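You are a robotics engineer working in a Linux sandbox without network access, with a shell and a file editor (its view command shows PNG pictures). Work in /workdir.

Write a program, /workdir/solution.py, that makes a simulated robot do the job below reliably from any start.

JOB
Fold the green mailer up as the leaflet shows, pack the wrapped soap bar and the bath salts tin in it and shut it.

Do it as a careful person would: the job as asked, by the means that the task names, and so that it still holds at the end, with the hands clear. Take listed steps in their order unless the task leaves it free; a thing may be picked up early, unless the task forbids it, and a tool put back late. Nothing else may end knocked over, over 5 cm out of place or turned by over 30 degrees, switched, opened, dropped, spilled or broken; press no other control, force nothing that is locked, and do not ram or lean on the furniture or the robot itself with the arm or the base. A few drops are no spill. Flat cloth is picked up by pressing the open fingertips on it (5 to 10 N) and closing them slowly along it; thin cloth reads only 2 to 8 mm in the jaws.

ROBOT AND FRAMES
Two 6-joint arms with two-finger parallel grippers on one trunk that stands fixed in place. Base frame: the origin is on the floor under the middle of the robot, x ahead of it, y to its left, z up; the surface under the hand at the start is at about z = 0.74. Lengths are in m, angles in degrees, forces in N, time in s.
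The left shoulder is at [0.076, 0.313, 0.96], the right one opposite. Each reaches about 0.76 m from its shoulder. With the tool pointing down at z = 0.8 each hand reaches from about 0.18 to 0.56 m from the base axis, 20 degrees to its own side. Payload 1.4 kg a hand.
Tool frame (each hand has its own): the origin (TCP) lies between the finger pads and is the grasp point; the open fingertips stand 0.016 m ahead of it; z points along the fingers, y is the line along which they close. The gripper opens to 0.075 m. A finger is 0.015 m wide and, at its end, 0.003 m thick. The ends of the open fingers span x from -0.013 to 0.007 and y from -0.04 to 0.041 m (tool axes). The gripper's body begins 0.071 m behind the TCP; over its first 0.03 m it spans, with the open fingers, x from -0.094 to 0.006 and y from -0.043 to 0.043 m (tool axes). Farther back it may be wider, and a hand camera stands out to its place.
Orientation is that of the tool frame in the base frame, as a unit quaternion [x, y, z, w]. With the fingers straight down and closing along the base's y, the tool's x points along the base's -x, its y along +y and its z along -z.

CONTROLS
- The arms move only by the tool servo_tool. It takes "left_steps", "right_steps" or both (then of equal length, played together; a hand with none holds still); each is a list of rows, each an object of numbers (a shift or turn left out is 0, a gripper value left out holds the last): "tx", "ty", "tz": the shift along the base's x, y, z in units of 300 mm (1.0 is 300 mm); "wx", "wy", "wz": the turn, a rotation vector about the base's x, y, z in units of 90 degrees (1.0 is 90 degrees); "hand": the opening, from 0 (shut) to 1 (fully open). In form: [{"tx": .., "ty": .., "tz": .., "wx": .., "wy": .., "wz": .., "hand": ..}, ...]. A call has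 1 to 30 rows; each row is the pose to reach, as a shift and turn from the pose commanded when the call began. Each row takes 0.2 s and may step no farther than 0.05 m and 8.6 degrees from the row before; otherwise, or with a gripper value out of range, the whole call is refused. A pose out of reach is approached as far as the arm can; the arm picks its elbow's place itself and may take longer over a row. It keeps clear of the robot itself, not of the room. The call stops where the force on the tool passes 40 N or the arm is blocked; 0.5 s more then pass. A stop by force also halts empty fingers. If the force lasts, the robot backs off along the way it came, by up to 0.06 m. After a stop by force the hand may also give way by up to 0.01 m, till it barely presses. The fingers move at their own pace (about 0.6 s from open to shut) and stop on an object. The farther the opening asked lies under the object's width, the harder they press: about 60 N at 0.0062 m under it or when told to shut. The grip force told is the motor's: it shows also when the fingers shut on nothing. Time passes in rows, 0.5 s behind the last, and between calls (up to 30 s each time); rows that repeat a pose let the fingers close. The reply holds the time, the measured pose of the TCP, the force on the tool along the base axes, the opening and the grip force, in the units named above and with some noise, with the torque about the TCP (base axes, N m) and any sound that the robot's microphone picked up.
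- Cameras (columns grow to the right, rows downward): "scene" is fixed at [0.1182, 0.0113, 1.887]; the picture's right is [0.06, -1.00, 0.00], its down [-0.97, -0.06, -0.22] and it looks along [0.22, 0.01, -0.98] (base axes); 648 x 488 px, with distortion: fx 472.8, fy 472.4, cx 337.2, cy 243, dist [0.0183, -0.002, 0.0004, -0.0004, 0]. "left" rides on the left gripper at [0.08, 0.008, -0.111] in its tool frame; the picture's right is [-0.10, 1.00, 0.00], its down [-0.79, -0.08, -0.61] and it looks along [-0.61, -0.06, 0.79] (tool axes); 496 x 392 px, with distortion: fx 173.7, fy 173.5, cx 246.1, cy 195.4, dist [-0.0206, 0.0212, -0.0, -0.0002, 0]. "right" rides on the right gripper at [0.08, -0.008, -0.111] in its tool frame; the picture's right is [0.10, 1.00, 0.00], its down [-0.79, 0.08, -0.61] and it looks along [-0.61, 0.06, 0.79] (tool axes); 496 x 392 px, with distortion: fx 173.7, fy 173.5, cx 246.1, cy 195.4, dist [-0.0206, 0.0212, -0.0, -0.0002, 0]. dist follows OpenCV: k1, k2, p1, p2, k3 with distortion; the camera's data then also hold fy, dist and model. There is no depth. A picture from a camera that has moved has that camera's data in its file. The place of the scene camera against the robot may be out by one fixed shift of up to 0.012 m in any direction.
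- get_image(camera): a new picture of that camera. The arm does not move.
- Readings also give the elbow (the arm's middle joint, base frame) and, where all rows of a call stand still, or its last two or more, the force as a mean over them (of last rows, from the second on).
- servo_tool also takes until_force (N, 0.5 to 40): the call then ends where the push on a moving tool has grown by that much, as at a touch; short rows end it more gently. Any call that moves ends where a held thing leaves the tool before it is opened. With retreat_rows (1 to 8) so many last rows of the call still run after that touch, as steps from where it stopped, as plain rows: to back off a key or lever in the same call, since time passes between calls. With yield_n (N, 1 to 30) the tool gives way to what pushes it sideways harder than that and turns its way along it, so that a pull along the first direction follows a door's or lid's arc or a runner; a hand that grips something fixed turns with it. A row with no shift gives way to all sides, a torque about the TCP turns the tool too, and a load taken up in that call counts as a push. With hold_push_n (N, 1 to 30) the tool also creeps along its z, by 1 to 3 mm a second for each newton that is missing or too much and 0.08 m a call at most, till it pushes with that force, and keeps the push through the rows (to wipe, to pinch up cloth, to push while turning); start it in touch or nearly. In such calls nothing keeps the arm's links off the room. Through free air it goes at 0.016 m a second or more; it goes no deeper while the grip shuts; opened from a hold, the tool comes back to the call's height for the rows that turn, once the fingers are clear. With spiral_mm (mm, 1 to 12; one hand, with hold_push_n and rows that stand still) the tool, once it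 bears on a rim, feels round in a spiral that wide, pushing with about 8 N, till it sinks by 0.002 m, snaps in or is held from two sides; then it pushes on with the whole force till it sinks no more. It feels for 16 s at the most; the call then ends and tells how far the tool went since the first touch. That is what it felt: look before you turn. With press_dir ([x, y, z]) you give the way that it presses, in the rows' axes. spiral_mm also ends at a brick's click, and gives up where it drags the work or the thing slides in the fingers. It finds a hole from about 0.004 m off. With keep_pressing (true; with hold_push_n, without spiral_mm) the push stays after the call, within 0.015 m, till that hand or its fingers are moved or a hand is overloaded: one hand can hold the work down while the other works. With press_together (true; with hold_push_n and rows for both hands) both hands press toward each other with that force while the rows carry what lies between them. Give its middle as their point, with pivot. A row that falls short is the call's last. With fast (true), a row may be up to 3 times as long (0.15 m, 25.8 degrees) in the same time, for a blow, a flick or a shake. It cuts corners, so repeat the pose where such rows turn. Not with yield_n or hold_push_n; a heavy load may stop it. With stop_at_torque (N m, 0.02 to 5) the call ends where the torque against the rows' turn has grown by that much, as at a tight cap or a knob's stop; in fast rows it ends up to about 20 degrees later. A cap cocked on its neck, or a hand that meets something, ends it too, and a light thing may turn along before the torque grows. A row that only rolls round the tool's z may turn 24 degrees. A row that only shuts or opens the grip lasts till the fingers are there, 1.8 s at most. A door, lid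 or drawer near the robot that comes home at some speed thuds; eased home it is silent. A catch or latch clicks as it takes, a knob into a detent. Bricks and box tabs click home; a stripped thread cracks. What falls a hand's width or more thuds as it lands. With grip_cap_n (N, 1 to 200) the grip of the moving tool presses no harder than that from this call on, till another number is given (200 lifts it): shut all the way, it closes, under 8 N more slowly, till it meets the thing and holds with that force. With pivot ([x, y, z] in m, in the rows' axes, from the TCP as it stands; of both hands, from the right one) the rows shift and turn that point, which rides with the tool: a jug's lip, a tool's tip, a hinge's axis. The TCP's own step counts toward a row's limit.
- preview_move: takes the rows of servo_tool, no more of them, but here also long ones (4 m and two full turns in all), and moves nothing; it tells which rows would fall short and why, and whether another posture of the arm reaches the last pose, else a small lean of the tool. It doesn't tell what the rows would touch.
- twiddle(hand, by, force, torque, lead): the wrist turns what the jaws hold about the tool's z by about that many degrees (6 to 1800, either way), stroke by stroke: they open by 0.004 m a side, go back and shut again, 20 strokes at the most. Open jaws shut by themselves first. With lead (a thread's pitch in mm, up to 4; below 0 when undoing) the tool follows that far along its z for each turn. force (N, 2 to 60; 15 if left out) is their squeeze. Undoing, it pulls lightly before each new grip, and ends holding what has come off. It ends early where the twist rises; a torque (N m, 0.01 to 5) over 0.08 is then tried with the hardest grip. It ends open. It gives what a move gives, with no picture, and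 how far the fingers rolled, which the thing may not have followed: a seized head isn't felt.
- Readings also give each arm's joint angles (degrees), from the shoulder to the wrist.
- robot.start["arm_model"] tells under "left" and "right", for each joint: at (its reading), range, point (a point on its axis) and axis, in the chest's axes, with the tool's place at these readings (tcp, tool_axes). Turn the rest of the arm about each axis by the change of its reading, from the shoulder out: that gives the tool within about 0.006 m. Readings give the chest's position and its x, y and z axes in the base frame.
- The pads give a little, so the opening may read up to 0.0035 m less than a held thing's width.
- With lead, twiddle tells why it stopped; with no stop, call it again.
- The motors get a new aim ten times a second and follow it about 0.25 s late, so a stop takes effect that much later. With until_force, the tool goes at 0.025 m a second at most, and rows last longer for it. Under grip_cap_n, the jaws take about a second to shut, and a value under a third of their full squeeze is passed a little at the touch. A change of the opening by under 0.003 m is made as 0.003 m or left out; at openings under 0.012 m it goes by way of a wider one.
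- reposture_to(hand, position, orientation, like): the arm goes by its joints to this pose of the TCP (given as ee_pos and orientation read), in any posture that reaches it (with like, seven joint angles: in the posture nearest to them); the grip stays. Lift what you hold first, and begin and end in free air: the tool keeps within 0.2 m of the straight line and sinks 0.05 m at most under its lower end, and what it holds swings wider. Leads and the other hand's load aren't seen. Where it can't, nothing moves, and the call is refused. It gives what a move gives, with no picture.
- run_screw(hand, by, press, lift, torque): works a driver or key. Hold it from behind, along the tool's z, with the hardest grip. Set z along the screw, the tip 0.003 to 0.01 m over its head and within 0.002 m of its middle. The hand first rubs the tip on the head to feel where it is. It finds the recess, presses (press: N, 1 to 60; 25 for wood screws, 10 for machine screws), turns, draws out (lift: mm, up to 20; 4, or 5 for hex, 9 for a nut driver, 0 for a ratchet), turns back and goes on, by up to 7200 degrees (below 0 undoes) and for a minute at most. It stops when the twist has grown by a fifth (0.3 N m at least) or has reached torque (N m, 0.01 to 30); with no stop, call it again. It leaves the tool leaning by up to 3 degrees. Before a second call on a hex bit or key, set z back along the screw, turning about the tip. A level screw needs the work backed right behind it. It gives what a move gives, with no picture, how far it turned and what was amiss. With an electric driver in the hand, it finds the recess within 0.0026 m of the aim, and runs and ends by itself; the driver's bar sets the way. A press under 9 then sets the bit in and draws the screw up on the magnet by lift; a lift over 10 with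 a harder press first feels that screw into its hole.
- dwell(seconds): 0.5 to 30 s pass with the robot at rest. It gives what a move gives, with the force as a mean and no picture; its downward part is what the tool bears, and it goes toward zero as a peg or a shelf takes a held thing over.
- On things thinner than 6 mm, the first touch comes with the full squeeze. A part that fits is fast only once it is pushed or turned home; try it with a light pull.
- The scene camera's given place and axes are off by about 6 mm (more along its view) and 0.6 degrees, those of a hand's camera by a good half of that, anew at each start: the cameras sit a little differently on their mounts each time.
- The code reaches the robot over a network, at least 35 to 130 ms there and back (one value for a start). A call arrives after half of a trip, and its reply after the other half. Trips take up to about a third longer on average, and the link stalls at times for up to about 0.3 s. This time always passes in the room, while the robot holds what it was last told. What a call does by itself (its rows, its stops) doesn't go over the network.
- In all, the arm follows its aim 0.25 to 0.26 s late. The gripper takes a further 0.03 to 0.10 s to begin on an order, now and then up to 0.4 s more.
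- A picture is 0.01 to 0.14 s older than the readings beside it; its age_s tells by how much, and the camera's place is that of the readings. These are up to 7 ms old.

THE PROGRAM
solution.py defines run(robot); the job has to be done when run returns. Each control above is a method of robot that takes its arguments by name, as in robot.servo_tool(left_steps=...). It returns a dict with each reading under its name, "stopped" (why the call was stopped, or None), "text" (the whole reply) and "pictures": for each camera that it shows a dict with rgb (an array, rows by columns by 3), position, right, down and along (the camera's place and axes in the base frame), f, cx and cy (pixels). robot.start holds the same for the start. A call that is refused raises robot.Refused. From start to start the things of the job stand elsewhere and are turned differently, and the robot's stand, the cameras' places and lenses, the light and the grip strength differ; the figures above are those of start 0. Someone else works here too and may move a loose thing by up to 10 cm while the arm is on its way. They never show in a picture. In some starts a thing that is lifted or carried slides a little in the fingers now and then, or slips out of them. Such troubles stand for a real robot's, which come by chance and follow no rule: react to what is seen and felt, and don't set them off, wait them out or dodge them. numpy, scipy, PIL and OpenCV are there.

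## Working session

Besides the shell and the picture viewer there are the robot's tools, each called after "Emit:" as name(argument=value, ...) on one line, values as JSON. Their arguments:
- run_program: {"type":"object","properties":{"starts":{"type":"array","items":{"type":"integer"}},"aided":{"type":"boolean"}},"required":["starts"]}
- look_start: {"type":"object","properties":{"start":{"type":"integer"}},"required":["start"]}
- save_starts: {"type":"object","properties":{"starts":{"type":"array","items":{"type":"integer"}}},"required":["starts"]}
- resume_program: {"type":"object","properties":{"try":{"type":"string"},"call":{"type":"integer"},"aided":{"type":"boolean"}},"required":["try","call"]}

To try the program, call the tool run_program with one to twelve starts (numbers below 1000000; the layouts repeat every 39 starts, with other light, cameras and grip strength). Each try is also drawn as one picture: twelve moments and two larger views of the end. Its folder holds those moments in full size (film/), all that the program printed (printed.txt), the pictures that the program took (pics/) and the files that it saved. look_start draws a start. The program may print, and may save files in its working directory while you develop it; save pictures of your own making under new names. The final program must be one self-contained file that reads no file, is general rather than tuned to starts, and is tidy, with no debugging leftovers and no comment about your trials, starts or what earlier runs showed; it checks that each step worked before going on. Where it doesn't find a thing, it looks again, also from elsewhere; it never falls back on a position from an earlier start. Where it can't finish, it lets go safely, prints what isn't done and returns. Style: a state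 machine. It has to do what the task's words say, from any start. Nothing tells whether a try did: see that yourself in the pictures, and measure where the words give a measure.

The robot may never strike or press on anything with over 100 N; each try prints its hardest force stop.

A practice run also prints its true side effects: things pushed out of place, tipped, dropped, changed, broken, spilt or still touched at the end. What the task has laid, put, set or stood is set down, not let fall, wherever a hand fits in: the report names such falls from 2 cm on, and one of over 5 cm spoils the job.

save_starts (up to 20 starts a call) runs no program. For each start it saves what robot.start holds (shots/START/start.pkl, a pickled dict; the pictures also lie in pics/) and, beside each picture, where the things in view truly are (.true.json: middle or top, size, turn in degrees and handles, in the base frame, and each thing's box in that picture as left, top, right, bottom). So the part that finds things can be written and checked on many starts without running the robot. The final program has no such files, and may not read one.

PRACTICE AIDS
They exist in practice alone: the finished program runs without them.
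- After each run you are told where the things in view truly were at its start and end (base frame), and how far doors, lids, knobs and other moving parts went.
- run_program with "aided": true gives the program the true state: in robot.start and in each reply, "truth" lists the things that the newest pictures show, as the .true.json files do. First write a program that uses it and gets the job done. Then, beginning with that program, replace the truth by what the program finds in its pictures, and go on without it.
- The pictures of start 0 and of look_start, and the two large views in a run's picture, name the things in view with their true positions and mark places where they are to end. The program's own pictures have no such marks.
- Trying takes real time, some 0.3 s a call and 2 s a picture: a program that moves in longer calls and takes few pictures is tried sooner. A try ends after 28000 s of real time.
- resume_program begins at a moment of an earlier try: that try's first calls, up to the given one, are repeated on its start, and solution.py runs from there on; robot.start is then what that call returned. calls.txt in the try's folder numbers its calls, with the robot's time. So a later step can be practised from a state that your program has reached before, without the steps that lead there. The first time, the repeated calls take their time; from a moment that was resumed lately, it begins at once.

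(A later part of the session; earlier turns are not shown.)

```bash
cd /workdir && cat exp/dev.py; grep -n "TEXT" runs/133_start2/log.txt runs/125_start2/log.txt | cut -c1-400 | head; cat rl
```

```text
import pickle, builtins, base64, time, zlib
np.set_printoptions(precision=4, suppress=True, linewidth=220)
def note(*a):
    if isinstance(__import__('sys')._getframe(1).f_locals.get('self'),Rehearsal): return
    with open('log.txt','a') as f: builtins.print(*a,file=f)
TNAME={'front wall':'front','back wall':'back','lid':'lid','tuck flap':'tuck'}
for _s,_n in (('right','R'),('left','L')):
    for _a,_b in (('outer wall','outer'),('wall top','top'),('inner wall','inner'),('front ear','earF'),('back ear','earB'),('lid wing','wing')): TNAME[f'{_s} {_a}']=_b+_n
class Spy:
    """dev: counts calls, keeps the truth"""
    def __init__(s,robot,start=None,n=0): s.r=robot; s.start=start or robot.start; s.n=n; s.truth={}; s.fresh={}; s.Refused=robot.Refused
    def __getattr__(s,k):
        if k.startswith('__') or k=='r': raise AttributeError(k)
        def f(**kw):
            out=getattr(s.r,k)(**kw); s.n+=1
            if k=='servo_tool':
                s.fresh={}
                for l in out['text'].split('\n'):
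                    if not l.startswith(('clock','left_','right_','chest','left joints','right joints','stops so far')): note('   TEXT',s.n,l)
            for t in out.get('truth',[]) if k=='get_image' else []:
                n=t['name'].replace('green mailer ',''); n=TNAME.get(n,n); s.truth[n]=t; s.fresh[n]=t; s.__dict__.setdefault('all',{})[n]=t
            return out
        return f
    def __getstate__(s): return {k:v for k,v in s.__dict__.items() if k not in('r','Refused')}
    def __setstate__(s,d): s.__dict__.update(d)
def tstr(T):
    m=T.get('green mailer'); s=f"M {m['centre']} yaw {m['yaw']} tilt {m['tilt']} " if m else ''
    return s+' '.join(f"{k}={T[k]['now']:.0f}" for k in NAMES if k in T and abs(T[k]['now'])>=0.5)
def tell(job,tag='',cams=('scene',)):
    vs=[job.rig.look(c) for c in cams]; note(f'[{job.rig.robot.n}]',tag,tstr(job.rig.robot.fresh)); return vs
def rep(job,name,tag=''):
    if isinstance(job,Rehearsal): return
    rig=job.rig; e=rig.tip(name).minus(rig.keys[name].pose)
    loc=job.box.pose.inverse()(rig.tip(name).t)*1000 if job.box is not None else ''
    note(f'   [{rig.robot.n}]',tag,name,'tip',np.round(rig.tip(name).t,4),'box',np.round(loc,1),'err',np.round(e[:3]*1000,1),np.round(np.degrees(e[3:]),1),'F',rig.reply[name+'_ft_force'],'w',rig.width(name))
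def true_box(job):
    T=job.rig.robot.truth; m=T['green mailer']
    return Mailer.lying(*m['centre'][:2],m['yaw'],{k:T[k]['now'] for k in NAMES[1:] if k in T})
def _enc(o):
    if type(o).__name__ in ('Pose','Arm','Rig','Key','Mailer','Job','Spy','Table','Thing'):
        return {'__cls__':type(o).__name__,'d':{k:_enc(v) for k,v in (o.__getstate__() if isinstance(o,Spy) else o.__dict__).items() if k not in('start','views')}}
    if isinstance(o,dict): return {k:_enc(v) for k,v in o.items() if k not in('pictures',)}
    if isinstance(o,(list,tuple)): return type(o)(_enc(v) for v in o)
    return o
def _dec(o):
    if isinstance(o,dict) and '__cls__' in o:
        c=globals()[o['__cls__']]; x=c.__new__(c); x.__dict__.update({k:_dec(v) for k,v in o['d'].items()})
        if c.__name__=='Key' and not hasattr(x,'load'): x.load=np.r_[x.push,0,0,0]
        return x
    if isinstance(o,dict): return {k:_dec(v) for k,v in o.items()}
    if isinstance(o,(list,tuple)): return type(o)(_dec(v) for v in o)
    return o
def save(job,tag='',machine=None):
    if machine: job.progress=(len(machine.stages),machine.stages[0][0].purpose,[st.purpose for st in machine.stages[0]].count(machine.stages[0][0].purpose),machine.tries[machine.stages[0][0]])
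    n=job.rig.robot.n; pickle.dump(_enc(job),open(f'state_{n}.pkl','wb')); note(f'SAVED call {n} t={job.rig.reply["clock"]}',tag)
def begin(robot):
    if STATE is None: return Job(Spy(robot))
    job=min((_dec(pickle.loads(zlib.decompress(base64.b64decode(S)))) for S in STATE),key=lambda j:abs(j.rig.reply['clock']-robot.start['clock'])+1000*np.abs(np.subtract(j.rig.reply['left_ee_pos'],robot.start['left_ee_pos'])).sum()); job.__dict__.setdefault('loose',set()); job.rig.__dict__.setdefault('astray',set()); job.rig.robot.r=robot; job.rig.robot.Refused=robot.Refused; return job
_look=Rig.look
def vdump(v,job):
    d=dict(name=v.name,png=cv2.imencode('.png',v.rgb[...,::-1])[1].tobytes(),t=v.pose.t,R=v.pose.R,f=v.f,c=v.c,k=v.k,gains=job.rig.gains.get(v.name,1.0))
    return d
def machine_of(job):
    m=Machine(job)
    if hasattr(job,'progress'):
        if len(job.progress)==3: a=job.progress[0]; m.stages=m.stages[len(m.stages)-a:]; job.pinned=job.pinned and (job.pinned[0],job.pinned[1],job.raised(job.rig.here(HAND[job.pinned[0]]),0.09))
        else:
            a,p,c,t=job.progress; m.stages=m.stages[len(m.stages)-a:]; I=[i for i,st in enumerate(m.stages[0]) if st.purpose==p]
            if I: m.stages[0]=m.stages[0][I[-c]:]; m.tries[m.stages[0][0]]=t
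        m.placed=m.cleared=True; m.survey=m.choose
    return m
def run(robot):
    job=begin(robot)
    try: main(job)
    except Exception:
        import traceback; note(traceback.format_exc())
    save(job,'end')
def true_pose(job):
    T=job.rig.robot.truth; m=T['green mailer']; F=job.rig.robot.fresh
    yaw=m['yaw']
    ax=[(F[k]['pivot'],mm(*p,0)) for k,p in (('outerL',(-90.8,0)),('outerR',(90.8,0))) if k in F]
    if len(ax)==2: yaw=(yaw+yaw+wrap(heading(np.subtract(ax[1][0],ax[0][0]))-yaw))/2
    return Mailer.lying(*m['centre'][:2],yaw).pose
def sync(job,tag='',cams=('scene',)):
    """dev: the box from the truth"""
    vs=tell(job,tag,cams); T=job.rig.robot.truth
    if not hasattr(job,'shift'): job.shift=job.box.pose@true_pose(job).inverse()
    job.box=Mailer(job.shift@true_pose(job),{k:T[k]['now'] for k in NAMES[1:] if k in T}); return vs
runs/133_start2/log.txt:13:   TEXT 379 stopped in row 3 (left hand): the force on the tool passed its limit at 40 N (the readings are from after the stop); the commanded pose is now the measured one
runs/133_start2/log.txt:29:   TEXT 403 heard: click, click
runs/133_start2/log.txt:58:   TEXT 455 heard: click, click
runs/125_start2/log.txt:100:   TEXT 381 stopped in row 5 (left hand): the force on the tool passed its limit at 40 N (the readings are from after the stop); the commanded pose is now the measured one
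#!/bin/bash
# rl dir [from] [n]: very compact log of peeks: tag, angles, tip place and error
sed -n "/${2:-.}/,\$p" $1/log.txt | grep -v "^SAVED\|^search\|^blank\|^calibrated\|^  File\|^    [a-z~^]\|^Traceback" | sed -E 's/ +/ /g; s/M \[([^,]*), ([^,]*),[^]]*\] yaw ([-0-9.]*)/\1,\2,\3/; s/ tilt 0 / /; s/ tip \[[^]]*\]//; s/\[ /[/g; s/ \]/]/g; s/ [0-9.]+s at / /; s/; the commanded.*//' | sed -E "s/ (${DROP:-zzz})\*?=[-0-9()+]+//g" | sed -E 's/(err \[[^]]*\]) \[[^]]*\] F/\1 F/' | awk '/^ \[[0-9]+\] (left|right) box/ {sub(/^ \[[0-9]+\] (left|right) box/,""); printf " |%s",$0; next} {printf "\n%s",$0} END{print ""}' | cut -c1-${W:-230} | head -${3:-60}
```

```bash
cd /workdir && sed -n 1,30p runs/133_start2/log.txt | cut -c1-260; cat runs/128*/log.txt | cut -c1-330 | head -30; sed -n 376,383p runs/133_start2/calls.txt | cut -c1-300
```

```text
STEP roll the right wall in 1
SAVED call 361 t=679.7 
[368] SEE 0.91 0.2s at [0.37  0.014] -98.4 off [0.8 0.2 0.3] err [ 1.8 -0.1 -0.1] tilt 0 front=90(-2) back=74(+2) lid=-36 topR=-2(-1) innerR=15(+3) earFR=91(+2) earBR=88(+1) earFL=84(-3) earBL=86(+1) wingL=21
[371]   . touch up M [0.374, 0.013, 0.742] yaw -101.0 tilt 1 front=92 back=92 lid=-35 topR=-1 innerR=13 earFR=89 earBR=86 earFL=87 earBL=86
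   [371]  right tip [ 0.4162 -0.0741  0.7662] box [80.4 58.1 25.2] err [-3.2 -1.9 -5.4] [-0.5  1.3 -0.6] F [0.4, -0.9, -3.5] w 0.0
   [371] PIN left tip [0.318  0.0737 0.782 ] box [-51.7 -60.5  41. ] err [-4.8  0.4 -0.9] [ 0.3  1.  -0.8] F [-0.9, 1.1, 15.8] w 0.0016
[375]   . outer up M [0.377, 0.015, 0.741] yaw -99.0 tilt 0 front=92 back=89 outerR=90 topR=7 innerR=22 earFR=90 earBR=90 earFL=87 earBL=86
   [375]  right tip [ 0.3493 -0.0791  0.8043] box [95.  -7.4 63.3] err [-1.1  2.2  1.2] [1.  0.5 0.4] F [0.0, -1.0, -3.0] w 0.0277
   [375] PIN left tip [0.3185 0.074  0.7821] box [-52.  -60.1  41.1] err [-4.3  0.6 -0.9] [0.4 1.4 0. ] F [0.0, -0.8, 15.3] w 0.0014
[377]   . arc M [0.377, 0.015, 0.741] yaw -99.0 tilt 0 front=91 back=89 lid=-35 outerR=90 topR=72 innerR=43 earFR=90 earBR=90 earFL=87 earBL=86
   [377]  right tip [ 0.3478 -0.0814  0.7976] box [97.5 -8.5 56.6] err [-1.4 -1.4  1.8] [ 0.3  1.  -0.2] F [-1.7, 2.3, 13.2] w 0.0284
   [377] PIN left tip [0.3184 0.074  0.782 ] box [-52.  -60.2  41. ] err [-4.4  0.6 -1. ] [0.4 1.4 0. ] F [-0.8, -0.4, 15.1] w 0.0014
   TEXT 379 stopped in row 3 (left hand): the force on the tool passed its limit at 40 N (the readings are from after the stop); the commanded pose is now the measured one
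[382]   . rolled M [0.377, 0.015, 0.741] yaw -99.0 tilt 0 front=91 back=89 outerR=89 topR=100 innerR=59 earFR=90 earBR=90 earFL=87 earBL=86
   [382]  right tip [ 0.3534 -0.064   0.762 ] box [79.5 -5.5 21. ] err [2.5 0.2 9. ] [ 0.9 -1.7  0.1] F [-3.1, -2.5, 1.9] w 0.0277
   [382] PIN left tip [0.3184 0.0748 0.7819] box [-52.8 -60.3  40.9] err [-4.4  1.5 -1. ] [0.4 1.6 0. ] F [-1.1, -1.3, 16.3] w 0.0016
[384]   . pinched M [0.377, 0.015, 0.741] yaw -99.0 tilt 0 front=91 back=89 outerR=89 topR=86 innerR=83 earFR=90 earBR=90 outerL=0 earFL=87 earBL=86
   [384]  right tip [ 0.3526 -0.0662  0.7617] box [81.8 -6.  20.7] err [ 2.9  5.8 10.7] [ 1.9 -1.7 -0.1] F [1.7, 1.7, -0.2] w 0.0135
   [384] PIN left tip [0.3184 0.0748 0.7818] box [-52.8 -60.3  40.8] err [-4.4  1.5 -1.1] [0.4 1.6 0. ] F [-0.8, -1.2, 17.0] w 0.0016
[389]   . dragged M [0.376, 0.015, 0.741] yaw -99.0 tilt 0 front=85 back=89 outerR=89 topR=87 innerR=82 earFR=89 earBR=90 outerL=1 earFL=87 earBL=86
   [389]  right tip [ 0.3526 -0.0695  0.7933] box [85.  -5.5 52.3] err [2.9 2.6 4.3] [ 1.1 -1.6 -0.1] F [-0.8, 0.8, 3.5] w 0.0077
   [389] PIN left tip [0.3124 0.0753 0.7818] box [-52.4 -66.3  40.8] err [-6.6  1.4 -1. ] [ 0.3  1.2 -0.3] F [1.5, -0.1, 14.7] w 0.0016
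[394]   . dragged M [0.376, 0.015, 0.741] yaw -99.0 tilt 0 front=83 back=89 outerR=89 topR=84 innerR=86 earFR=90 earBR=90 outerL=1 earFL=87 earBL=86
   [394]  right tip [ 0.3526 -0.0675  0.7731] box [83.1 -5.8 32.1] err [ 2.9  4.5 10.1] [ 1.8 -1.9  0.1] F [-1.4, 1.0, 5.6] w 0.0112
   [394] PIN left tip [0.311  0.0752 0.7817] box [-52.1 -67.7  40.7] err [-6.5  1.1 -1. ] [ 0.2  1.3 -0.2] F [2.1, 0.1, 16.2] w 0.0016
[399]   . dragged M [0.376, 0.015, 0.741] yaw -99.0 tilt 0 front=82 back=89 outerR=90 topR=77 innerR=97 earFR=91 earBR=90 outerL=1 earFL=87 earBL=86
   [399]  right tip [ 0.3525 -0.0681  0.7961] box [83.7 -5.8 55.1] err [2.8 3.9 7.1] [ 1.3 -1.8  0.2] F [-1.4, 0.9, 5.4] w 0.0065
   [399] PIN left tip [0.3101 0.0754 0.7813] box [-52.1 -68.6  40.3] err [-6.   1.  -1.1] [0.1 1.2 0.2] F [0.6, 1.8, 16.5] w 0.0016
   TEXT 403 heard: click, click
[404]   . dragged M [0.376, 0.015, 0.741] yaw -99.0 tilt 0 front=86 back=89 outerR=90 topR=97 innerR=84 earFR=90 earBR=90 outerL=1 earFL=87 earBL=86
start 0.0 None L [0.2431, 0.4863, 1.0072] [0.4, 0.4, 0.2] R [0.267, -0.059, 0.9946] [-0.3, -0.1, 0.1]
over 3.0 None L [0.3294, 0.4199, 0.7853] [-1.1, 0.6, 1.5] R [0.3243, -0.4166, 0.7813] [-3.6, 0.6, 1.4]
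left presses 5.3 None L [0.3326, 0.4222, 0.7548] [-3.7, -2.6, 21.8] R [0.3261, -0.4188, 0.7812] [-3.7, 1.9, 1.1]
right 7.5 None L [0.3327, 0.4222, 0.7548] [-3.0, -2.6, 22.5] R [0.333, -0.422, 0.7551] [-3.3, 1.8, 17.6]
right 9.5 stopped in row 8 (right hand): the force on the tool passed its limit at 44 N (the readings are from after the stop); the commanded pose is now the measured one L [0.3328, 0.4224, 0.7556] [0.8, 0.0, 3.3] R [0.3338, -0.4246, 0.7556] [0.8, 0.4, 3.1]
clock: 9.5
left_ee_pos: [0.3328, 0.4224, 0.7556]
left_orientation: [-0.004, 1.0, 0.01, -0.001]
left_ft_force: [0.8, 0.0, 3.3]
left_torque: [0.06, 0.03, -0.01]
left_width: 0.0
left_gripper_force: 44.8
left_joint angles: [-20.6, 33.6, 0.0, 117.0, 29.0, 91.1, -20.2]
left_elbow: [0.216, 0.3579, 1.18]
right_ee_pos: [0.3338, -0.4246, 0.7556]
right_orientation: [-0.004, 1.0, -0.017, -0.01]
right_ft_force
dwell 11.1 None L [0.3327, 0.4224, 0.7557] [0.3, -0.9, 1.3] R [0.3337, -0.4246, 0.7557] [0.2, 1.4, 2.7]
up 90 12.8 None L [0.3313, 0.4215, 0.8355] [0.6, 0.2, -2.1] R [0.3296, -0.423, 0.8329] [0.1, 0.2, -3.0]
376 711.6 s servo_tool
377 711.7 s get_image
378 713.6 s servo_tool
379 714.6 s servo_tool
380 715.9 s servo_tool
381 717.0 s servo_tool
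382 717.1 s get_image
383 719.8 s servo_tool
```

```bash
cd /workdir && cat src/c_arm.py && cat src/i_walls.py
```

```text
# ---------------------------------------------------------------- the arms

JOINTS = [0, 1, 3, 4, 5, 6]                       # the joints that exist, of the seven that are read
STIFFNESS = vec(80, 80, 80, 10, 10, 10)           # N m per radian
PLAY = np.radians([0.15, 0.04, 0.0, 0.05, 0.15, 0.13])
TIP = Pose(mm(0, 0, 16))                          # the end of the fingers, from the TCP
OPENING = 0.075
BODY_FRONT, BODY_TOP = 0.172, 0.852               # the robot's own platform, which the hands keep clear of
HAND_BALLS = np.array([mm(0, 2, 0, 6), mm(0, -2, 0, 6), mm(-10, 16, -55, 8), mm(-10, -16, -55, 8), mm(80, 0, -127, 24),
                       mm(-10, 40, -90, 8), mm(-10, -40, -90, 8), mm(-90, 40, -90, 8), mm(-90, -40, -90, 8),
                       mm(-44, 0, -150, 38), mm(-44, 0, -250, 38)])
FINGERS = np.array([mm(x, side * np.interp(z, (0, 20, 40, 55), (2.5, 8, 15, 24)), -z)       # their skin, when shut
                    for z in range(0, 56, 2) for side in (-1, 1)
                    for x in np.linspace(np.interp(z, (0, 20, 40, 55), (-7, -26, -47, -72)), 6, 12)])


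def hand_balls(tip, grip):
    """The middles and radii of balls that outline a hand with its fingertips at this pose."""
    middles = HAND_BALLS[:, :3].copy()
    middles[:4, 1] += np.sign(middles[:4, 1]) * (grip or 0) / 2
    return tip(middles), HAND_BALLS[:, 3]


class Arm:
    """One arm's kinematics, and the difference between where it is read to be and where it is."""

    def __init__(self, name, start):
        model, chest = start['arm_model'][name], np.array(start['chest position'])
        self.name = name
        self.side = 1 if name == 'left' else -1
        self.at = np.radians(model['at'])[JOINTS]
        self.range = np.radians(model['range'])[JOINTS]
        self.points = np.array(model['point'])[JOINTS] + chest
        self.axes = np.array([unit(a) for a in np.array(model['axis'])[JOINTS]])
        self.cross = [skew(a) for a in self.axes]
        self.cross2 = [K @ K for K in self.cross]
        self.tcp = Pose(np.array(model['tcp']) + chest,
                        Rotation.from_matrix(np.transpose(model['tool_axes'])).as_matrix())
        self.ordered = self.reading(start)
        self.q = self.solve(self.ordered, self.at)[0]
        self.told_mount = self.ordered.inverse() @ View(start['pictures'][name], name).told
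        self.lag = np.zeros(6)
        self.errors = np.zeros(16)                # joint zeros, camera mount, sag
        self.tip_in_camera = self.told_mount.inverse() @ TIP
        self.rest = self.solve(Pose((0.33, self.side * 0.18, 0.86), DOWN), self.q)[0]

    def reading(self, reply):
        return Pose(reply[self.name + '_ee_pos'], Rotation.from_quat(reply[self.name + '_orientation']).as_matrix())

    def chain(self, q):
        """The TCP's pose, and each joint's point and axis."""
        R, t, points, axes = np.eye(3), np.zeros(3), np.zeros((6, 3)), np.zeros((6, 3))
        sines, cosines = np.sin(q - self.at), np.cos(q - self.at)
        for i in range(6):
            points[i], axes[i] = R @ self.points[i] + t, R @ self.axes[i]
            R = R @ (np.eye(3) + sines[i] * self.cross[i] + (1 - cosines[i]) * self.cross2[i])
            t = points[i] - R @ self.points[i]
        return Pose(t, R) @ self.tcp, points, axes

    def solve(self, goal, q):
        """Joint angles near q that put the TCP at the goal, and by how far they miss it."""
        q = q.copy()
        for _ in range(25):
            pose, points, axes = self.chain(q)
            miss = np.r_[goal.t - pose.t, 0.2 * cv2.Rodrigues(goal.R @ pose.R.T)[0].ravel()]
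            if np.linalg.norm(miss) < 2e-5:
                break
            J = np.vstack([np.cross(axes, pose.t - points).T, 0.2 * axes.T])
            step = np.linalg.solve(J.T @ J + 1e-6 * np.eye(6), J.T @ miss)
            q += step * min(1, 0.3 / np.abs(step).max())
            q = np.clip(q, self.range[:, 0] - 0.5, self.range[:, 1] + 0.5)
            q[2] = max(q[2], 0.0)
        return q, np.linalg.norm(miss)

    def weight(self, q):
        """The share of a full load that gravity puts on each joint."""
        pose, points, axes = self.chain(q)
        centres = np.array([(points[1] + points[2]) / 2, (points[2] + points[3]) / 2, points[4], pose(mm(-45, 0, -100))])
        masses = vec(1.5, 1.0, 0.7, 0.6)
        torque = [axes[j] @ np.cross(masses[k:] @ (centres[k:] - points[j]), -9.8 * UP)
                  for j, k in enumerate((0, 0, 1, 2, 3, 3))]
        return np.array(torque) / vec(1, 6, 4, 1, 1, 1)

    def slack(self, q, errors):
        """True joint angles less those that are read."""
        return errors[:6] + self.weight(q) * np.r_[0, np.radians([0.15, 0.8, 0.4, 0.8]) + errors[12:], 0]

    def mount(self, errors):
        return self.told_mount.nudged(errors[6:12])

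    def camera_pose(self, q, lag, errors=None):
        errors = self.errors if errors is None else errors
        return self.chain(q + self.slack(q, errors) - PLAY * lag)[0] @ self.mount(errors)

    def tip_pose(self, q=None):
        """Where the fingertips truly are."""
        return self.camera_pose(self.q if q is None else q, self.lag) @ self.tip_in_camera

    def angles_for(self, tip, q):
        """The readings at which the fingertips truly stand at this pose, or None if it is out of reach."""
        goal = tip @ (self.mount(self.errors) @ self.tip_in_camera).inverse()
        true, miss = self.solve(goal, q + self.errors[:6])
        return true - self.slack(true, self.errors) if miss < 1e-3 else None

    def room(self, q, grip, load):
        """What is left, with and without the order for this load: degrees to the joints' ends or mm to the platform."""
        if q is None:
            return -90.0
        rooms = []
        for angles in (q, q + self.give(q, load)) if load.any() else (q,):
            middles, radii = hand_balls(self.chain(angles)[0] @ TIP, grip)
            rooms += [np.degrees(np.minimum(angles - self.range[:, 0], self.range[:, 1] - angles).min()),
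                      (np.degrees(angles[2]) - 10) / 2.5,                # a straight elbow pushes badly
                      1000 * (np.maximum(middles[:, 0] - BODY_FRONT, middles[:, 2] - BODY_TOP) - radii).min()]
        return min(rooms)

    def order_for(self, q, lag):
        """The order that leaves the joints at q, when each comes there in the sense of lag."""
        load = self.weight(q)
        friction = vec(0.30, 0.27, 0.0, 0.48, 0.58, 0.58) + vec(0, 0.58, 0.63, 0.25, 0.9, 0) * np.abs(load)
        droop = vec(0, 0.06, 0.04, 0.3, 1.1, 0) * load
        return q + np.radians(friction * lag - droop)

    def give(self, q, load):
        """The joint orders beyond the arm's place that make the fingertips push with this force and torque."""
        pose, points, axes = self.chain(q)
        return (np.cross(axes, pose(TIP.t) - points) @ load[:3] + axes @ load[3:]) / STIFFNESS



    # ------------------------------------------------------------ the front and back walls

    def lift_front(self):
        self.tip_up(LEFT, 'front', 45, -117.6, 37)

    def lift_wing(self):
        self.tip_up(LEFT, 'wingL', 135.5, 182, 47, roll=17)

    def on_wing(self, back, lid, wing, grip=0.0, force=0.0, pull=0.0, out=0.0, **more):
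        """The key at which the left hand has the lid's left wing between its fingers."""
        box, slant = self.box.folded(back=back, lid=lid, wingL=wing), -14
        R = aim(box.way(cos(slant), sin(slant), 0, 'wingL'), box.way(0, -1, 0, 'wingL'))
        return Key(box.at(-99, 180, 0, 'wingL') - R[:, 2] * out / 1000, R, grip, box.way(0, pull, force, 'back'), **more)

    def fold_back_wall(self):
        """Takes the lid by its raised wing and folds the back wall over with it, the lid staying upright."""
        self.pin(RIGHT, 'back')
        key, (back, lid, rest) = self.on_wing, (self.box.angles[name] for name in ('back', 'lid', 'wingL'))
        steep, wing = max(lid, 22 - back), max(rest, np.interp(back + lid, (10, 40), (36, 10)))
        start, edge = key(back, steep, wing, 0.032, out=75), self.box.at(-135.5, 179, 0, 'wingL')
        entry = [Key(edge + self.box.way(*by, 'lid') / 1000, start.pose.R, 0.032, speed=0.06) for by in ((-22, 0, 5), (12, 0, 3))]

        def nearing(share, grip, **more):
            return Key(key(back, lid + share * (steep - lid), wing).pose.t, start.pose.R, grip, **more)

        self.go(LEFT, [start, *entry, nearing(0.5, 0.028, speed=0.04)])
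        self.peek(LEFT, 'astride')
        self.go(LEFT, [nearing(share, grip, speed=0.02, wait=wait)
                       for share, grip, wait in ((0.55, 0.016, 2), (0.7, 0.007, 0), (1, 0.0, 5))], squeeze=60)
        self.peek(LEFT, 'gripped')
        self.check_board(LEFT, 'wing')
        self.go(LEFT, [key(a, angle, wing, 0.0, force, pull) for a in steps(max(back, 0) + 8, 162, 8)
                       for angle, wing, force, pull in [between(BACK_WALL_PLAN, a)]], speed=0.08)
        self.rig.trim('left', self.box.folded(back=162).way(0, 0, 1, 'back')[None], most=0.02)
        self.peek(LEFT, 'back over')
        self.rig.wait(12)
        self.go(LEFT, [key(a, np.interp(a, (88, 162), (-24, -70)), 10, 0.0,
                           np.interp(a, (88, 162), (0, 2))) for a in steps(150, 88, 10)], speed=0.08)
        self.go(LEFT, [key(88, -24, 10, 0.04, wait=3), key(88, -24, 15, 0.04, out=55),
                       self.key(LEFT, 220, 60, 150, (50, 0, 20)), self.ready(LEFT)])

    def fold_front_wall(self):
        """Pushes the raised front wall up by its edge, then over by its face."""
        self.pin(RIGHT, 'front')
        box, rest = self.box, self.box.angles['front']

        def key(angle, gap, push=0.0, down=0.0, lift=0.0, speed=0.04):
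            edge = box.folded(front=angle).at(-40, -117.6, 0, 'front')
            return Key(edge + box.way(0, -gap / 1000) + (lift - 0.008) * UP,
                       self.axes(LEFT, between(FRONT_PLAN, angle)[:3]), 0.0,
                       push * box.way(0, 1, 0.5 * (angle > rest)) - down * UP, speed=speed)

        self.go(LEFT, [key(rest, 10, lift=0.07, speed=None), key(rest, 10, lift=0.02, speed=0.08), key(rest, 10),
                       key(rest, 10, 0, 1), key(rest, 2, 3, 1), key(rest, 2, 3)])
        self.go(LEFT, [key(a, 2, np.interp(a, (40, 60), (3, 2.5))) for a in steps(rest, 60, 5)])
        self.peek(LEFT, '60')
        self.press_over(LEFT, 'front', FRONT_PLAN, 70, 150, 10)

    def touch_up(self, s):
        """Pushes the back wall upright where it leans outward."""
        rest = self.box.angles['back']
        behind = self.on_face(s, 'back', BACK_PLAN, rest - 4, rest, gap=7)
        start = self.backed(behind, 0.05)
        self.go(s, [start, behind, *[self.on_face(s, 'back', BACK_PLAN, a, rest - 12) for a in (rest, 97)]])
        self.rig.trim(HAND[s], self.box.way(0, 1)[None], most=0.006)
        self.peek(s, 'touch up')
        self.go(s, [behind, start, self.ready(s)])
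        self.box = self.box.folded(back=86.0)

    # ------------------------------------------------------------ the side walls

    def fold_ear(self, s, wall):
        self.steady(-s)
        self.fold(s, ear_name(s, wall), FRONT_EAR_PLAN if wall == 'front' else BACK_EAR_PLAN, 156, 5)

    def lift_flap(self, s):
        self.tip_up(s, 'inner' + LETTER[s], 217, -37, 38)

    def on_flap(self, s, outer, top, inner, reach, side, force, opening=0.0, off=3.5, **more):
        """The key at which a finger bears on a side flap, reach mm beyond its last crease, with these creases' angles.

        It is the inner finger, or the outer one if the opening is given below zero.
        """
        letter = LETTER[s]
        box = self.box.folded(**{'outer' + letter: outer, 'top' + letter: top, 'inner' + letter: inner})
        R = self.axes(s, (side, 12, 0))
        out = R[:, 1] * np.sign(R[:, 1] @ box.way(s, 0))
        way = unit(box.way(0, 0, 1, 'top' + letter) + box.way(0, 0, 1, 'inner' + letter))
        return Key(box.at(s * (157.6 + reach), -8, -off, 'inner' + letter) + out * opening / 2000, R,
                   abs(opening) / 1000, force * way, **more)

    def roll_side(self, s):
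        """Stands the outer wall up and rolls the inner wall in over the ears, till the tabs click."""
        self.steady(-s)
        if self.box.angles['back'] < 83:
            self.touch_up(s)
        wall = [name + LETTER[s] for name in ('outer', 'top', 'inner')]
        outer, top, inner = (self.box.angles[name] for name in wall)
        if top + inner < 70:
            astride = self.raise_flap(s, outer)
        elif outer < 80:
            astride = self.raise_half_rolled(s, outer)
        else:
            self.go(s, self.key(s, 82, -8, 90, (0, 8, 0), 0.036))
            astride = True
        if astride:
            self.go(s, self.key(s, 80, -8, 12, (0, 8, 0), 0.028), speed=0.05)
            self.peek(s, 'rolled')
        clicked = astride and self.seat_tabs(s)
        free = self.opened(s, 0.028)
        self.go(s, [free, self.backed(free, 0.075), self.ready(s)], speed=0.1, squeeze=40)
        if clicked:
            ears = [ear_name(s, 'front'), ear_name(s, 'back')]
            self.lock(*wall, *ears, *(() if self.loose & {ear_name(-s, 'front')} else ('front', 'back')))

    def raise_flap(self, s, rest):
        """Gets behind a side flap, stands it up and bends its narrow top over.  Tells whether the hand kept hold."""
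        rise = [self.on_flap(s, outer, 10, *row) for outer, row in FLAP_PLAN.items() if outer > rest - 8]
        if rest < 12:
            self.go(s, [self.key(s, 245, -20, 60, (30, 10, 0)), self.key(s, 236, -8, 14, (54, 10, 0)),
                        *[self.key(s, x, -8, z, (54, 10, 0), speed=0.05) for x, z in ((230, 4), (200, 3), (170, 4))]])
        else:
            behind = self.on_flap(s, rest - 8, 0, 0, 5, 54, 0, off=6)
            self.go(s, [self.backed(behind, 0.07), behind])
        self.go(s, rise, speed=0.06)
        self.rig.trim(HAND[s], UP[None], most=0.006)
        self.peek(s, 'outer up')
        self.go(s, [self.on_flap(s, 90, top, inner, 5, side, force, 28, 0.6, wait=2)
                    for top, inner, side, force in TOP_ARC], speed=0.04)
        self.peek(s, 'arc')
        if self.missed(s) > 0.025:
            return False
        self.go(s, [self.on_flap(s, 90, 90, 58, 22, 6, 4, 28, 1), self.on_flap(s, 90, 90, 68, 32, 2, 2.5, 28, 1)], speed=0.04)
        return True

    def raise_half_rolled(self, s, rest):
        """Pushes a wall that has sprung back upright with the outer finger, the other one over the inner wall."""
        def key(angle, force, reach=-19, lean=32, off=1):
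            return self.on_flap(s, angle, 0, 0, reach, min(70, 90 - angle + lean), force, -36, off)

        behind = key(rest - 6, 0, off=5)
        self.go(s, [self.backed(behind, 0.06), behind])
        self.go(s, [key(a, 1.5) for a in steps(rest, 91, 10)], speed=0.06)
        self.peek(s, 'outer up')
        self.go(s, [key(90, 1.5, -24, 12), key(90, 0, -36, 3, 2)], speed=0.04)
        return self.missed(s) < 0.025

    def seat_tabs(self, s):
        """Astride the rolled wall: pinches the tabs over their slots and drags them down.  Tells whether they clicked."""
        def key(z, grip=0.0, **more):
            return self.key(s, 88, -8, z, (0, 8, 0), grip, **more)

        clicks = self.rig.clicks
        self.go(s, key(10, wait=7), speed=0.03, squeeze=22)
        self.peek(s, 'pinched')
        if not self.gripping(s, 0.004, 0.02):
            return False
        for front, height, squeeze, force in TAB_PULLS:
            self.hold_front(-s, front)
            self.go(s, [self.opened(s, 0.016), key(height, 0.016)], speed=0.05)
            self.go(s, key(height, wait=7), squeeze=squeeze)
            self.go(s, [key(height - 2, push=-force * UP, wait=2), key(height - 2)], speed=0.01)
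            self.peek(s, 'dragged')
            if self.rig.clicks > clicks:
                break
        self.hold_front(-s, 91)
        return self.rig.clicks > clicks

    def lock(self, *creases):
        """Notes that these creases are held square from now on."""
        self.box = self.box.folded(**dict.fromkeys(creases, 90.0))
        self.loose -= set(creases)

    def locked(self, crease):
        return self.box.angles[crease] == 90 and crease not in self.loose
```

```bash
cd /workdir && cat src/k_move.py src/l_plan.py
```

```text
    # ------------------------------------------------------------ sliding the mailer

    def stop_toward(self, goal):
        """Where to slide the mailer next, on a way to the goal that keeps it off what stands at the back."""
        now, rim = self.box.pose, self.box.pose.inverse()(self.box.rim()[0][::3])

        def cost(a, b):
            step = b.minus(a)
            nearness = [max(0, 0.02 - self.table.clearance(a.nudged(step * k)(rim))) for k in np.linspace(0.1, 1, 10)]
            return 0.01 + gap(a, b) * (1 + 200 * sum(nearness))

        stops = [Pose(a.t + vec(dx, dy, 0), b.R) for a in (now, goal) for b in (now, goal)
                 for dx in (0, -0.03, -0.06) for dy in (0, 0.05) if a.t[0] + dx > max(0.29, self.table.near + 0.05)]
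        stop = min((s for s in stops if gap(now, s) > 0.025), key=lambda s: cost(now, s) + cost(s, goal), default=goal)
        step = (stop if cost(now, stop) + cost(stop, goal) < cost(now, goal) else goal).minus(now)
        return now.nudged(step / max(1, np.linalg.norm(step[:3]) / 0.12, abs(step[5]) / np.radians(30)))

    def drag(self, goal, force=7.0):
        """Slides the blank to this pose with a fingertip of each hand pressed on it; tells whether there was a hold."""
        box, step = self.box, goal.minus(self.box.pose)
        low = max(map(abs, box.angles.values())) < 40
        spots = [spot for spot in DRAG_SPOTS
                 if sum(abs(box.angles[name]) for name in lineage(NAMES[panel_at(mm(*spot))])[:-1]) < 7]
        poses = [box.pose.nudged(step * k) for k in np.linspace(0, 1, 4)]
        options = {s: [] for s in HAND}
        for s, spot in itertools.product(HAND, spots if low else DRAG_SPOTS[:4]):
            track = np.array([pose(mm(*spot, 2)) for pose in poses])
            for R in [hand_axes(s * 40, out) for out in (4, 20, -12)] if low else \
                    [self.axes(s, lean) for lean in ((20, 0, 20), (24, 0, 60), (24, 25, 45))]:
                push = force * (0.3 * unit(track[-1] - track[0]) - UP)
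                slack = self.slack(s, *[Key(point, R, push=push) for point in track])
                options[s].append((min(12, slack), track, R, push))
        pairs = [(min(a[0], b[0]) + 15 * min((a[1] - b[1])[:, 1].min(), 0.34), a, b)
                 for a in options[LEFT] for b in options[RIGHT]
                 if (a[1] - b[1])[:, 1].min() > 0.22 and min(a[0], b[0]) > 3]
        if not pairs:
            return False
        holds = {name: option[1:] for name, option in zip(SIDES, max(pairs, key=lambda pair: pair[0])[1:])}
        self.rig.move(squeeze=40, **{name: [Key(track[0] + 0.07 * UP, R, 0.0), Key(track[0] + 0.014 * UP, R, speed=0.1),
                                            Key(track[0], R, speed=0.025), Key(track[0], R, push=-force * UP, wait=1)]
                                     for name, (track, R, _) in holds.items()})
        for name in SIDES: rep(self, name, 'down')
        self.rig.move(speed=0.07, **{name: [Key(point + self.rig.tip(name).t - track[0] + 0.001 * UP, R, push=push) for point in track]
                                     for name, (track, R, push) in holds.items()})
        for name in SIDES:
            rep(self, name, 'dragged')
            self.rig.trim(name, np.eye(3)[:2], 0.004, 0.03)
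        for name in SIDES: rep(self, name, 'trimmed')
        self.rig.move(**{name: [*self.let_up(s), self.raised(self.rig.here(name), 0.09)] for s, name in HAND.items()})
        self.see(goal)
        return True

    def tow(self, goal):
        """Slides the half-made mailer to this pose by its front wall."""
        box, s = self.box, LEFT if self.box.pose.t[1] > -0.02 else RIGHT
        hold, step = self.on_front(s, box.angles['front'], 0.0).pose, goal.minus(box.pose)
        held = [box.pose.nudged(step * k) @ box.pose.inverse() @ hold for k in np.linspace(0, 1, 4)]
        self.take_front(s)
        self.go(s, [*[Key(pose.t + 0.003 * UP, pose.R) for pose in held], Key(held[-1].t, held[-1].R)], speed=0.06)
        self.rig.trim(HAND[s], np.eye(3)[:2], 0.003)
        free = Key(held[-1].t, held[-1].R, 0.036, wait=3)
        self.box = Mailer(goal, box.angles)
        self.go(s, [free, self.backed(free, 0.07), self.ready(s)])
        self.see(goal)

    def bring(self, goal, slack):
        """Slides the mailer, stroke by stroke, till it is near the goal and has about as much slack as there."""
        self.unpin()
        enough = min(slack(goal), AMPLE) - 3
        for _ in range(12):
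            left = gap(self.box.pose, goal)
            if left < 0.007 or left < 0.02 and slack(self.box.pose) > enough:
                break
            stop = self.stop_toward(goal)
            if self.box.angles['front'] > 65:
                self.tow(stop)
            elif not any(self.drag(self.box.pose.nudged(stop.minus(self.box.pose) * k)) for k in (1, 0.5, 0.25)):
                raise Trouble('there is no hold to slide the blank by')
        if gap(self.box.pose, goal) > 0.03:
            raise Trouble('the mailer does not slide to its place')
        self.rig.move(**{name: self.ready(s) for s, name in HAND.items()})
        self.see()

    # ------------------------------------------------------------ the soap and the tin

    def best_heading(self, s, point, headings, tilt):
        """Of these headings of the hand at a point on the table: the best one's slack, and that heading."""
        def slack(yaw):
            return self.slack(s, *[Key(point + z * UP, hand_axes(yaw, tilt)) for z in (0.005, 0.07)])
        return max(((min(slack(yaw), 14), yaw) for yaw in headings), key=lambda pair: pair[0])

    def grasp_for(self, thing, tilt):
        """The slack and the heading of the best grasp of a thing with the fingers tilted so."""
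        s, point = thing.side, thing.pose.t
        outward = heading(point - self.rig.arms[HAND[s]].points[0])
        if thing.round:
            return self.best_heading(s, point, [outward + s * a for a in (0, 25, -25, 50, 75, 100)], tilt)
        along = wrap(2 * (heading(thing.pose.R[:, 0]) - outward)) / 2
        return self.best_heading(s, point, [outward + along, outward + along - np.copysign(180, along)], tilt)

    def search(self, thing):
        """Finds a thing anew, looking from one place after another."""
        name, side = HAND[thing.side], -thing.side
        views = [self.rig.look(camera) for camera in ('scene', *SIDES)]
        for x, y, z, yaw in LOOKOUTS:
            if thing.find(views):
                return
            self.rig.move(**{name: Key((x, side * y, z), hand_axes(side * yaw, 10), OPENING)})
            views = [self.rig.look(name), self.rig.look('scene')]
        if not thing.find(views):
            raise Trouble(f'the {thing.name} is nowhere to be seen')

    def hover(self, thing, R):
        """Looks at a thing from close by; tells whether it still lies about where it lay."""
        s = thing.side
        over = thing.pose.t + np.interp(-R[2, 2], (0.75, 0.9), (0.16, 0.085)) * UP - 0.02 * R[:, 2]
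        back = unit((self.rig.arms[HAND[s]].points[0] - over) * (1, 1, 0))
        keys = [Key(over + back * d, R, OPENING) for d in np.arange(0, 0.17, 0.02)]
        self.go(s, next((key for key in keys if self.slack(s, key) > 3), keys[-1]), speed=0.2, settle=2)
        score, pose = thing.fit([self.rig.look(HAND[s])], thing.pose.t, 0.024, 0.06)
        note('hover', thing.name, round(score, 2), pose.minus(thing.pose))
        same = score > 0.3 and abs(pose.R[:, 0] @ thing.pose.R[:, 0]) > cos(20)
        if score > 0.3:
            thing.pose = pose
        else:
            self.search(thing)
        return same

    def pick(self, thing, yaw, tilt):
        """Takes hold of a thing, and gives the heading that the hand then has."""
        s, before = thing.side, thing.pose
        if not self.hover(thing, hand_axes(yaw, tilt)):
            raise Moved(f'the {thing.name} had been moved')
        yaw += wrap(2 * np.degrees(thing.pose.minus(before)[5])) / 2
        hold = Key(thing.pose.t + 0.0055 * UP, hand_axes(yaw, tilt), OPENING, speed=0.05)
        self.go(s, [self.raised(hold, 0.05), self.raised(hold, 0.028), hold])
        self.go(s, Key(hold.pose.t, hold.pose.R, 0.0, wait=7), squeeze=20)
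        self.check_grip(thing)
        return yaw

    def check_grip(self, thing):
        if abs(self.rig.width(HAND[thing.side]) - thing.width + 0.001) > 0.004:
            raise Moved(f'the {thing.name} is not in the fingers')

    def set_down(self, thing, point, R):
        """Lowers the held thing till it stands, and lets go of it."""
        s, foot, opening = thing.side, point + 0.0055 * UP, thing.width + 0.008
        self.go(s, [Key(foot + 0.01 * UP, R, speed=0.08), Key(foot, R, push=-2 * UP, speed=0.03, wait=1)])
        self.check_grip(thing)
        self.go(s, [Key(foot, R, opening, wait=3), Key(foot + 0.09 * UP, R, opening, speed=0.08)])
        thing.pose = Pose(vec(*point[:2], TABLE), rz(0 if thing.round else heading(R[:, 1]) - 90))

    def draw_near(self, thing, toward):
        """Slides a thing that is too far to grasp with the shut fingertips on its top."""
        s = thing.side
        outward = heading(thing.pose.t - self.rig.arms[HAND[s]].points[0])
        for tilt in (44, 52, 60):
            R = hand_axes(outward, tilt) @ rz(-s * 90)
            if self.slack(s, *[Key(thing.pose.t + z * UP, R) for z in (0.02, 0.07)]) > 10:
                break
        if not self.hover(thing, hand_axes(outward, 42)):
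            raise Moved(f'the {thing.name} had been moved')
        top, shift = thing.pose.t + (thing.HEIGHT + 0.003) * UP, 0.13 * unit(toward - thing.pose.t)
        self.go(s, [Key(top + 0.05 * UP, R, 0.0), Key(top + 0.01 * UP, R), Key(top, R, push=-5 * UP, speed=0.03, wait=1),
                    Key(top + shift, R, push=10 * shift - 5 * UP, speed=0.06), Key(top + shift + 0.07 * UP, R)], squeeze=40)
        self.search(thing)

    def put_aside(self, thing):
        """Takes a thing to its own side of the table, where it is out of the way and easy to take."""
        s, spot = thing.side, self.spot_for(thing)
        for tilt in (20, 35, 5, -10):
            (here, yaw), (there, end) = self.grasp_for(thing, tilt), self.best_heading(s, spot, ASIDE_HEADINGS[s], tilt)
            if min(here, there) > 7:
                break
        else:
            return self.draw_near(thing, (spot + vec(0.45, -s * 0.2, TABLE)) / 2)
        yaw = self.pick(thing, yaw, tilt)
        start = thing.pose.t
        self.go(s, [Key(start + (spot - start) * k + 0.022 * UP, hand_axes(yaw + (end - yaw) * k, tilt), speed=speed)
                    for k, speed in ((0, 0.05), (0.33, 0.12), (0.67, 0.12), (1, 0.12))])
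        self.set_down(thing, spot, hand_axes(end, tilt))
        self.hover(thing, hand_axes(end, tilt))

    def spot_for(self, thing):
        s = thing.side
        spots = [vec(max(x, self.table.near + 0.06), -s * 0.47, TABLE) for x in ASIDE_DEPTHS[s]]
        return max(spots, key=lambda spot: self.best_heading(s, spot, ASIDE_HEADINGS[s], 20)[0])

    def packing_keys(self, thing):
        """The way of the hand that holds a thing, from beside the mailer to the thing's place in it."""
        x, y, turned = PACKED_AT[thing.name]
        point, R = self.box.at(x, y, CARD * 500), hand_axes(self.box.yaw + turned, 20)
        return [Key(self.box.at(thing.side * 180, -40, 100), R), Key(self.box.at(x, -40, 95), R),
                Key(point + 0.085 * UP, R), Key(point + 0.0055 * UP, R)]

    def pack(self, thing):
        s = thing.side
        self.unpin()
        slack, yaw = self.grasp_for(thing, 20)
        if slack < 4:
            self.put_aside(thing)
            raise Moved(f'the {thing.name} lay awkwardly')
        yaw = self.pick(thing, yaw, 20)
        beside, before, over, down = self.packing_keys(thing)
        end, lifted = yaw + wrap(heading(over.pose.R[:, 1]) - 90 - yaw), thing.pose.t + 0.03 * UP
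        self.go(s, [Key(lifted, hand_axes(yaw, 20), speed=0.06),
                    Key((lifted + beside.pose.t) / 2, hand_axes((yaw + end) / 2, 20)), beside, before, over], speed=0.12)
        self.check_grip(thing)
        self.rig.trim(HAND[s], np.eye(3)[:2], 0.002)
        self.set_down(thing, down.pose.t - 0.0055 * UP, down.pose.R)
        score, thing.pose = thing.fit([self.rig.look(HAND[s])], thing.pose.t, 0.024)
        note('packed', thing.name, round(score, 2), self.box.pose.inverse()(thing.pose.t))
        self.go(s, [before, beside, self.ready(s)])
        if score < 0.25:
            self.search(thing)

    def holds(self, thing):
        """Whether the thing lies in the mailer."""
        x, y, _ = np.abs(self.box.pose.inverse()(thing.outline())).max(0)
        return x < 0.09 and y < 0.06


    # ------------------------------------------------------------ room to work

    def slack(self, s, *keys):
        """The least room that these keys leave to a hand.

        It is counted in degrees to the joints' ends, and in steps of 3 mm to the table's edge and to what stands
        at the back.
        """
        arm, rooms = self.rig.arms[HAND[s]], []
        for key in keys:
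            edge = key.pose.t[0] - abs(key.pose.R[0, 1]) * (key.grip or 0) / 2 - self.table.near if key.push[2] < -2 else 1.0
            rooms += [min(self.table.clearance(*hand_balls(key.pose, key.grip)), edge) / 0.003,
                      arm.room(arm.angles_for(key.pose, arm.rest), key.grip, key.load)]
        return min(rooms)

    def rehearse(self, steps):
        """Gives the slack that these steps would have, as a function of the mailer's pose and of the least that matters."""
        actor, back = Rehearsal(self), self.box.pose.inverse()
        points = [self.box.rim()[0][::3]]
        for step in steps:
            step.act(actor)
            actor.box = actor.box.folded(**{name: angle for name, (angle, _) in step.outcome.items()})
            points.append(actor.box.rim()[0][::3])
        points = back(np.vstack(points))
        keys = [(s, key.carried(back)) for s in HAND for key in actor.rig.noted[HAND[s]]]

        def slack(pose, enough=-90.0):
            least = 90.0
            for i, (s, key) in enumerate(keys):
                least = min(least, self.slack(s, key.carried(pose)))
                if least < enough:
                    keys.insert(0, keys.pop(i))           # the likeliest to rule out the next pose too
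                    return least
            return min(least, self.table.clearance(pose(points)) / 0.003)
        return slack

    def place_for(self, steps):
        """A pose of the mailer that leaves room for these steps and is near the usual one; and the slack there."""
        slack, best, merit = self.rehearse(steps), (None, -90.0), -10.0
        for pose in PLACES:
            enough = max(merit + 40 * gap(pose, HOME), 2.0)
            if enough >= AMPLE:
                break
            if pose.t[0] > self.table.near + 0.05 and (room := slack(pose, enough)) > enough:
                best, merit = (pose, room), min(room, AMPLE) - 40 * gap(pose, HOME)
        return best


class StandIn:
    """Takes the rig's place in a rehearsal: notes the keys and moves nothing."""

    def __init__(self, rig):
        self.keys, self.clicks, self.noted = dict(rig.keys), 0, {name: [] for name in SIDES}

    def move(self, speed=None, settle=None, squeeze=None, **paths):
        for name, path in paths.items():
            path = path if isinstance(path, list) else [path]
            for key in path:
                if not any(gap(key.pose, other.pose) < 0.008 and key.push[2] > other.push[2] - 2
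                           for other in self.noted[name][-3:]):
                    self.noted[name].append(key)
            self.keys[name] = path[-1]

    def tip(self, name):
        return self.keys[name].pose

    def trim(self, *_, **__):
        pass

    def wait(self, _):
        pass


class Rehearsal(Job):
    """Goes through steps in thought, each with the result that is expected of it."""

    def __init__(self, job):
        self.rig, self.box, self.things, self.pinned = StandIn(job.rig), job.box, job.things, None
        self.loose, self.attempt = set(), 0

    def see(self, *_):
        pass

    def peek(self, *_):
        pass

    def gripping(self, *_):
        return True

    def seat_tabs(self, s):
        super().seat_tabs(s)
        return True

    def pack(self, thing):
        self.unpin()
        self.go(thing.side, self.packing_keys(thing))
```

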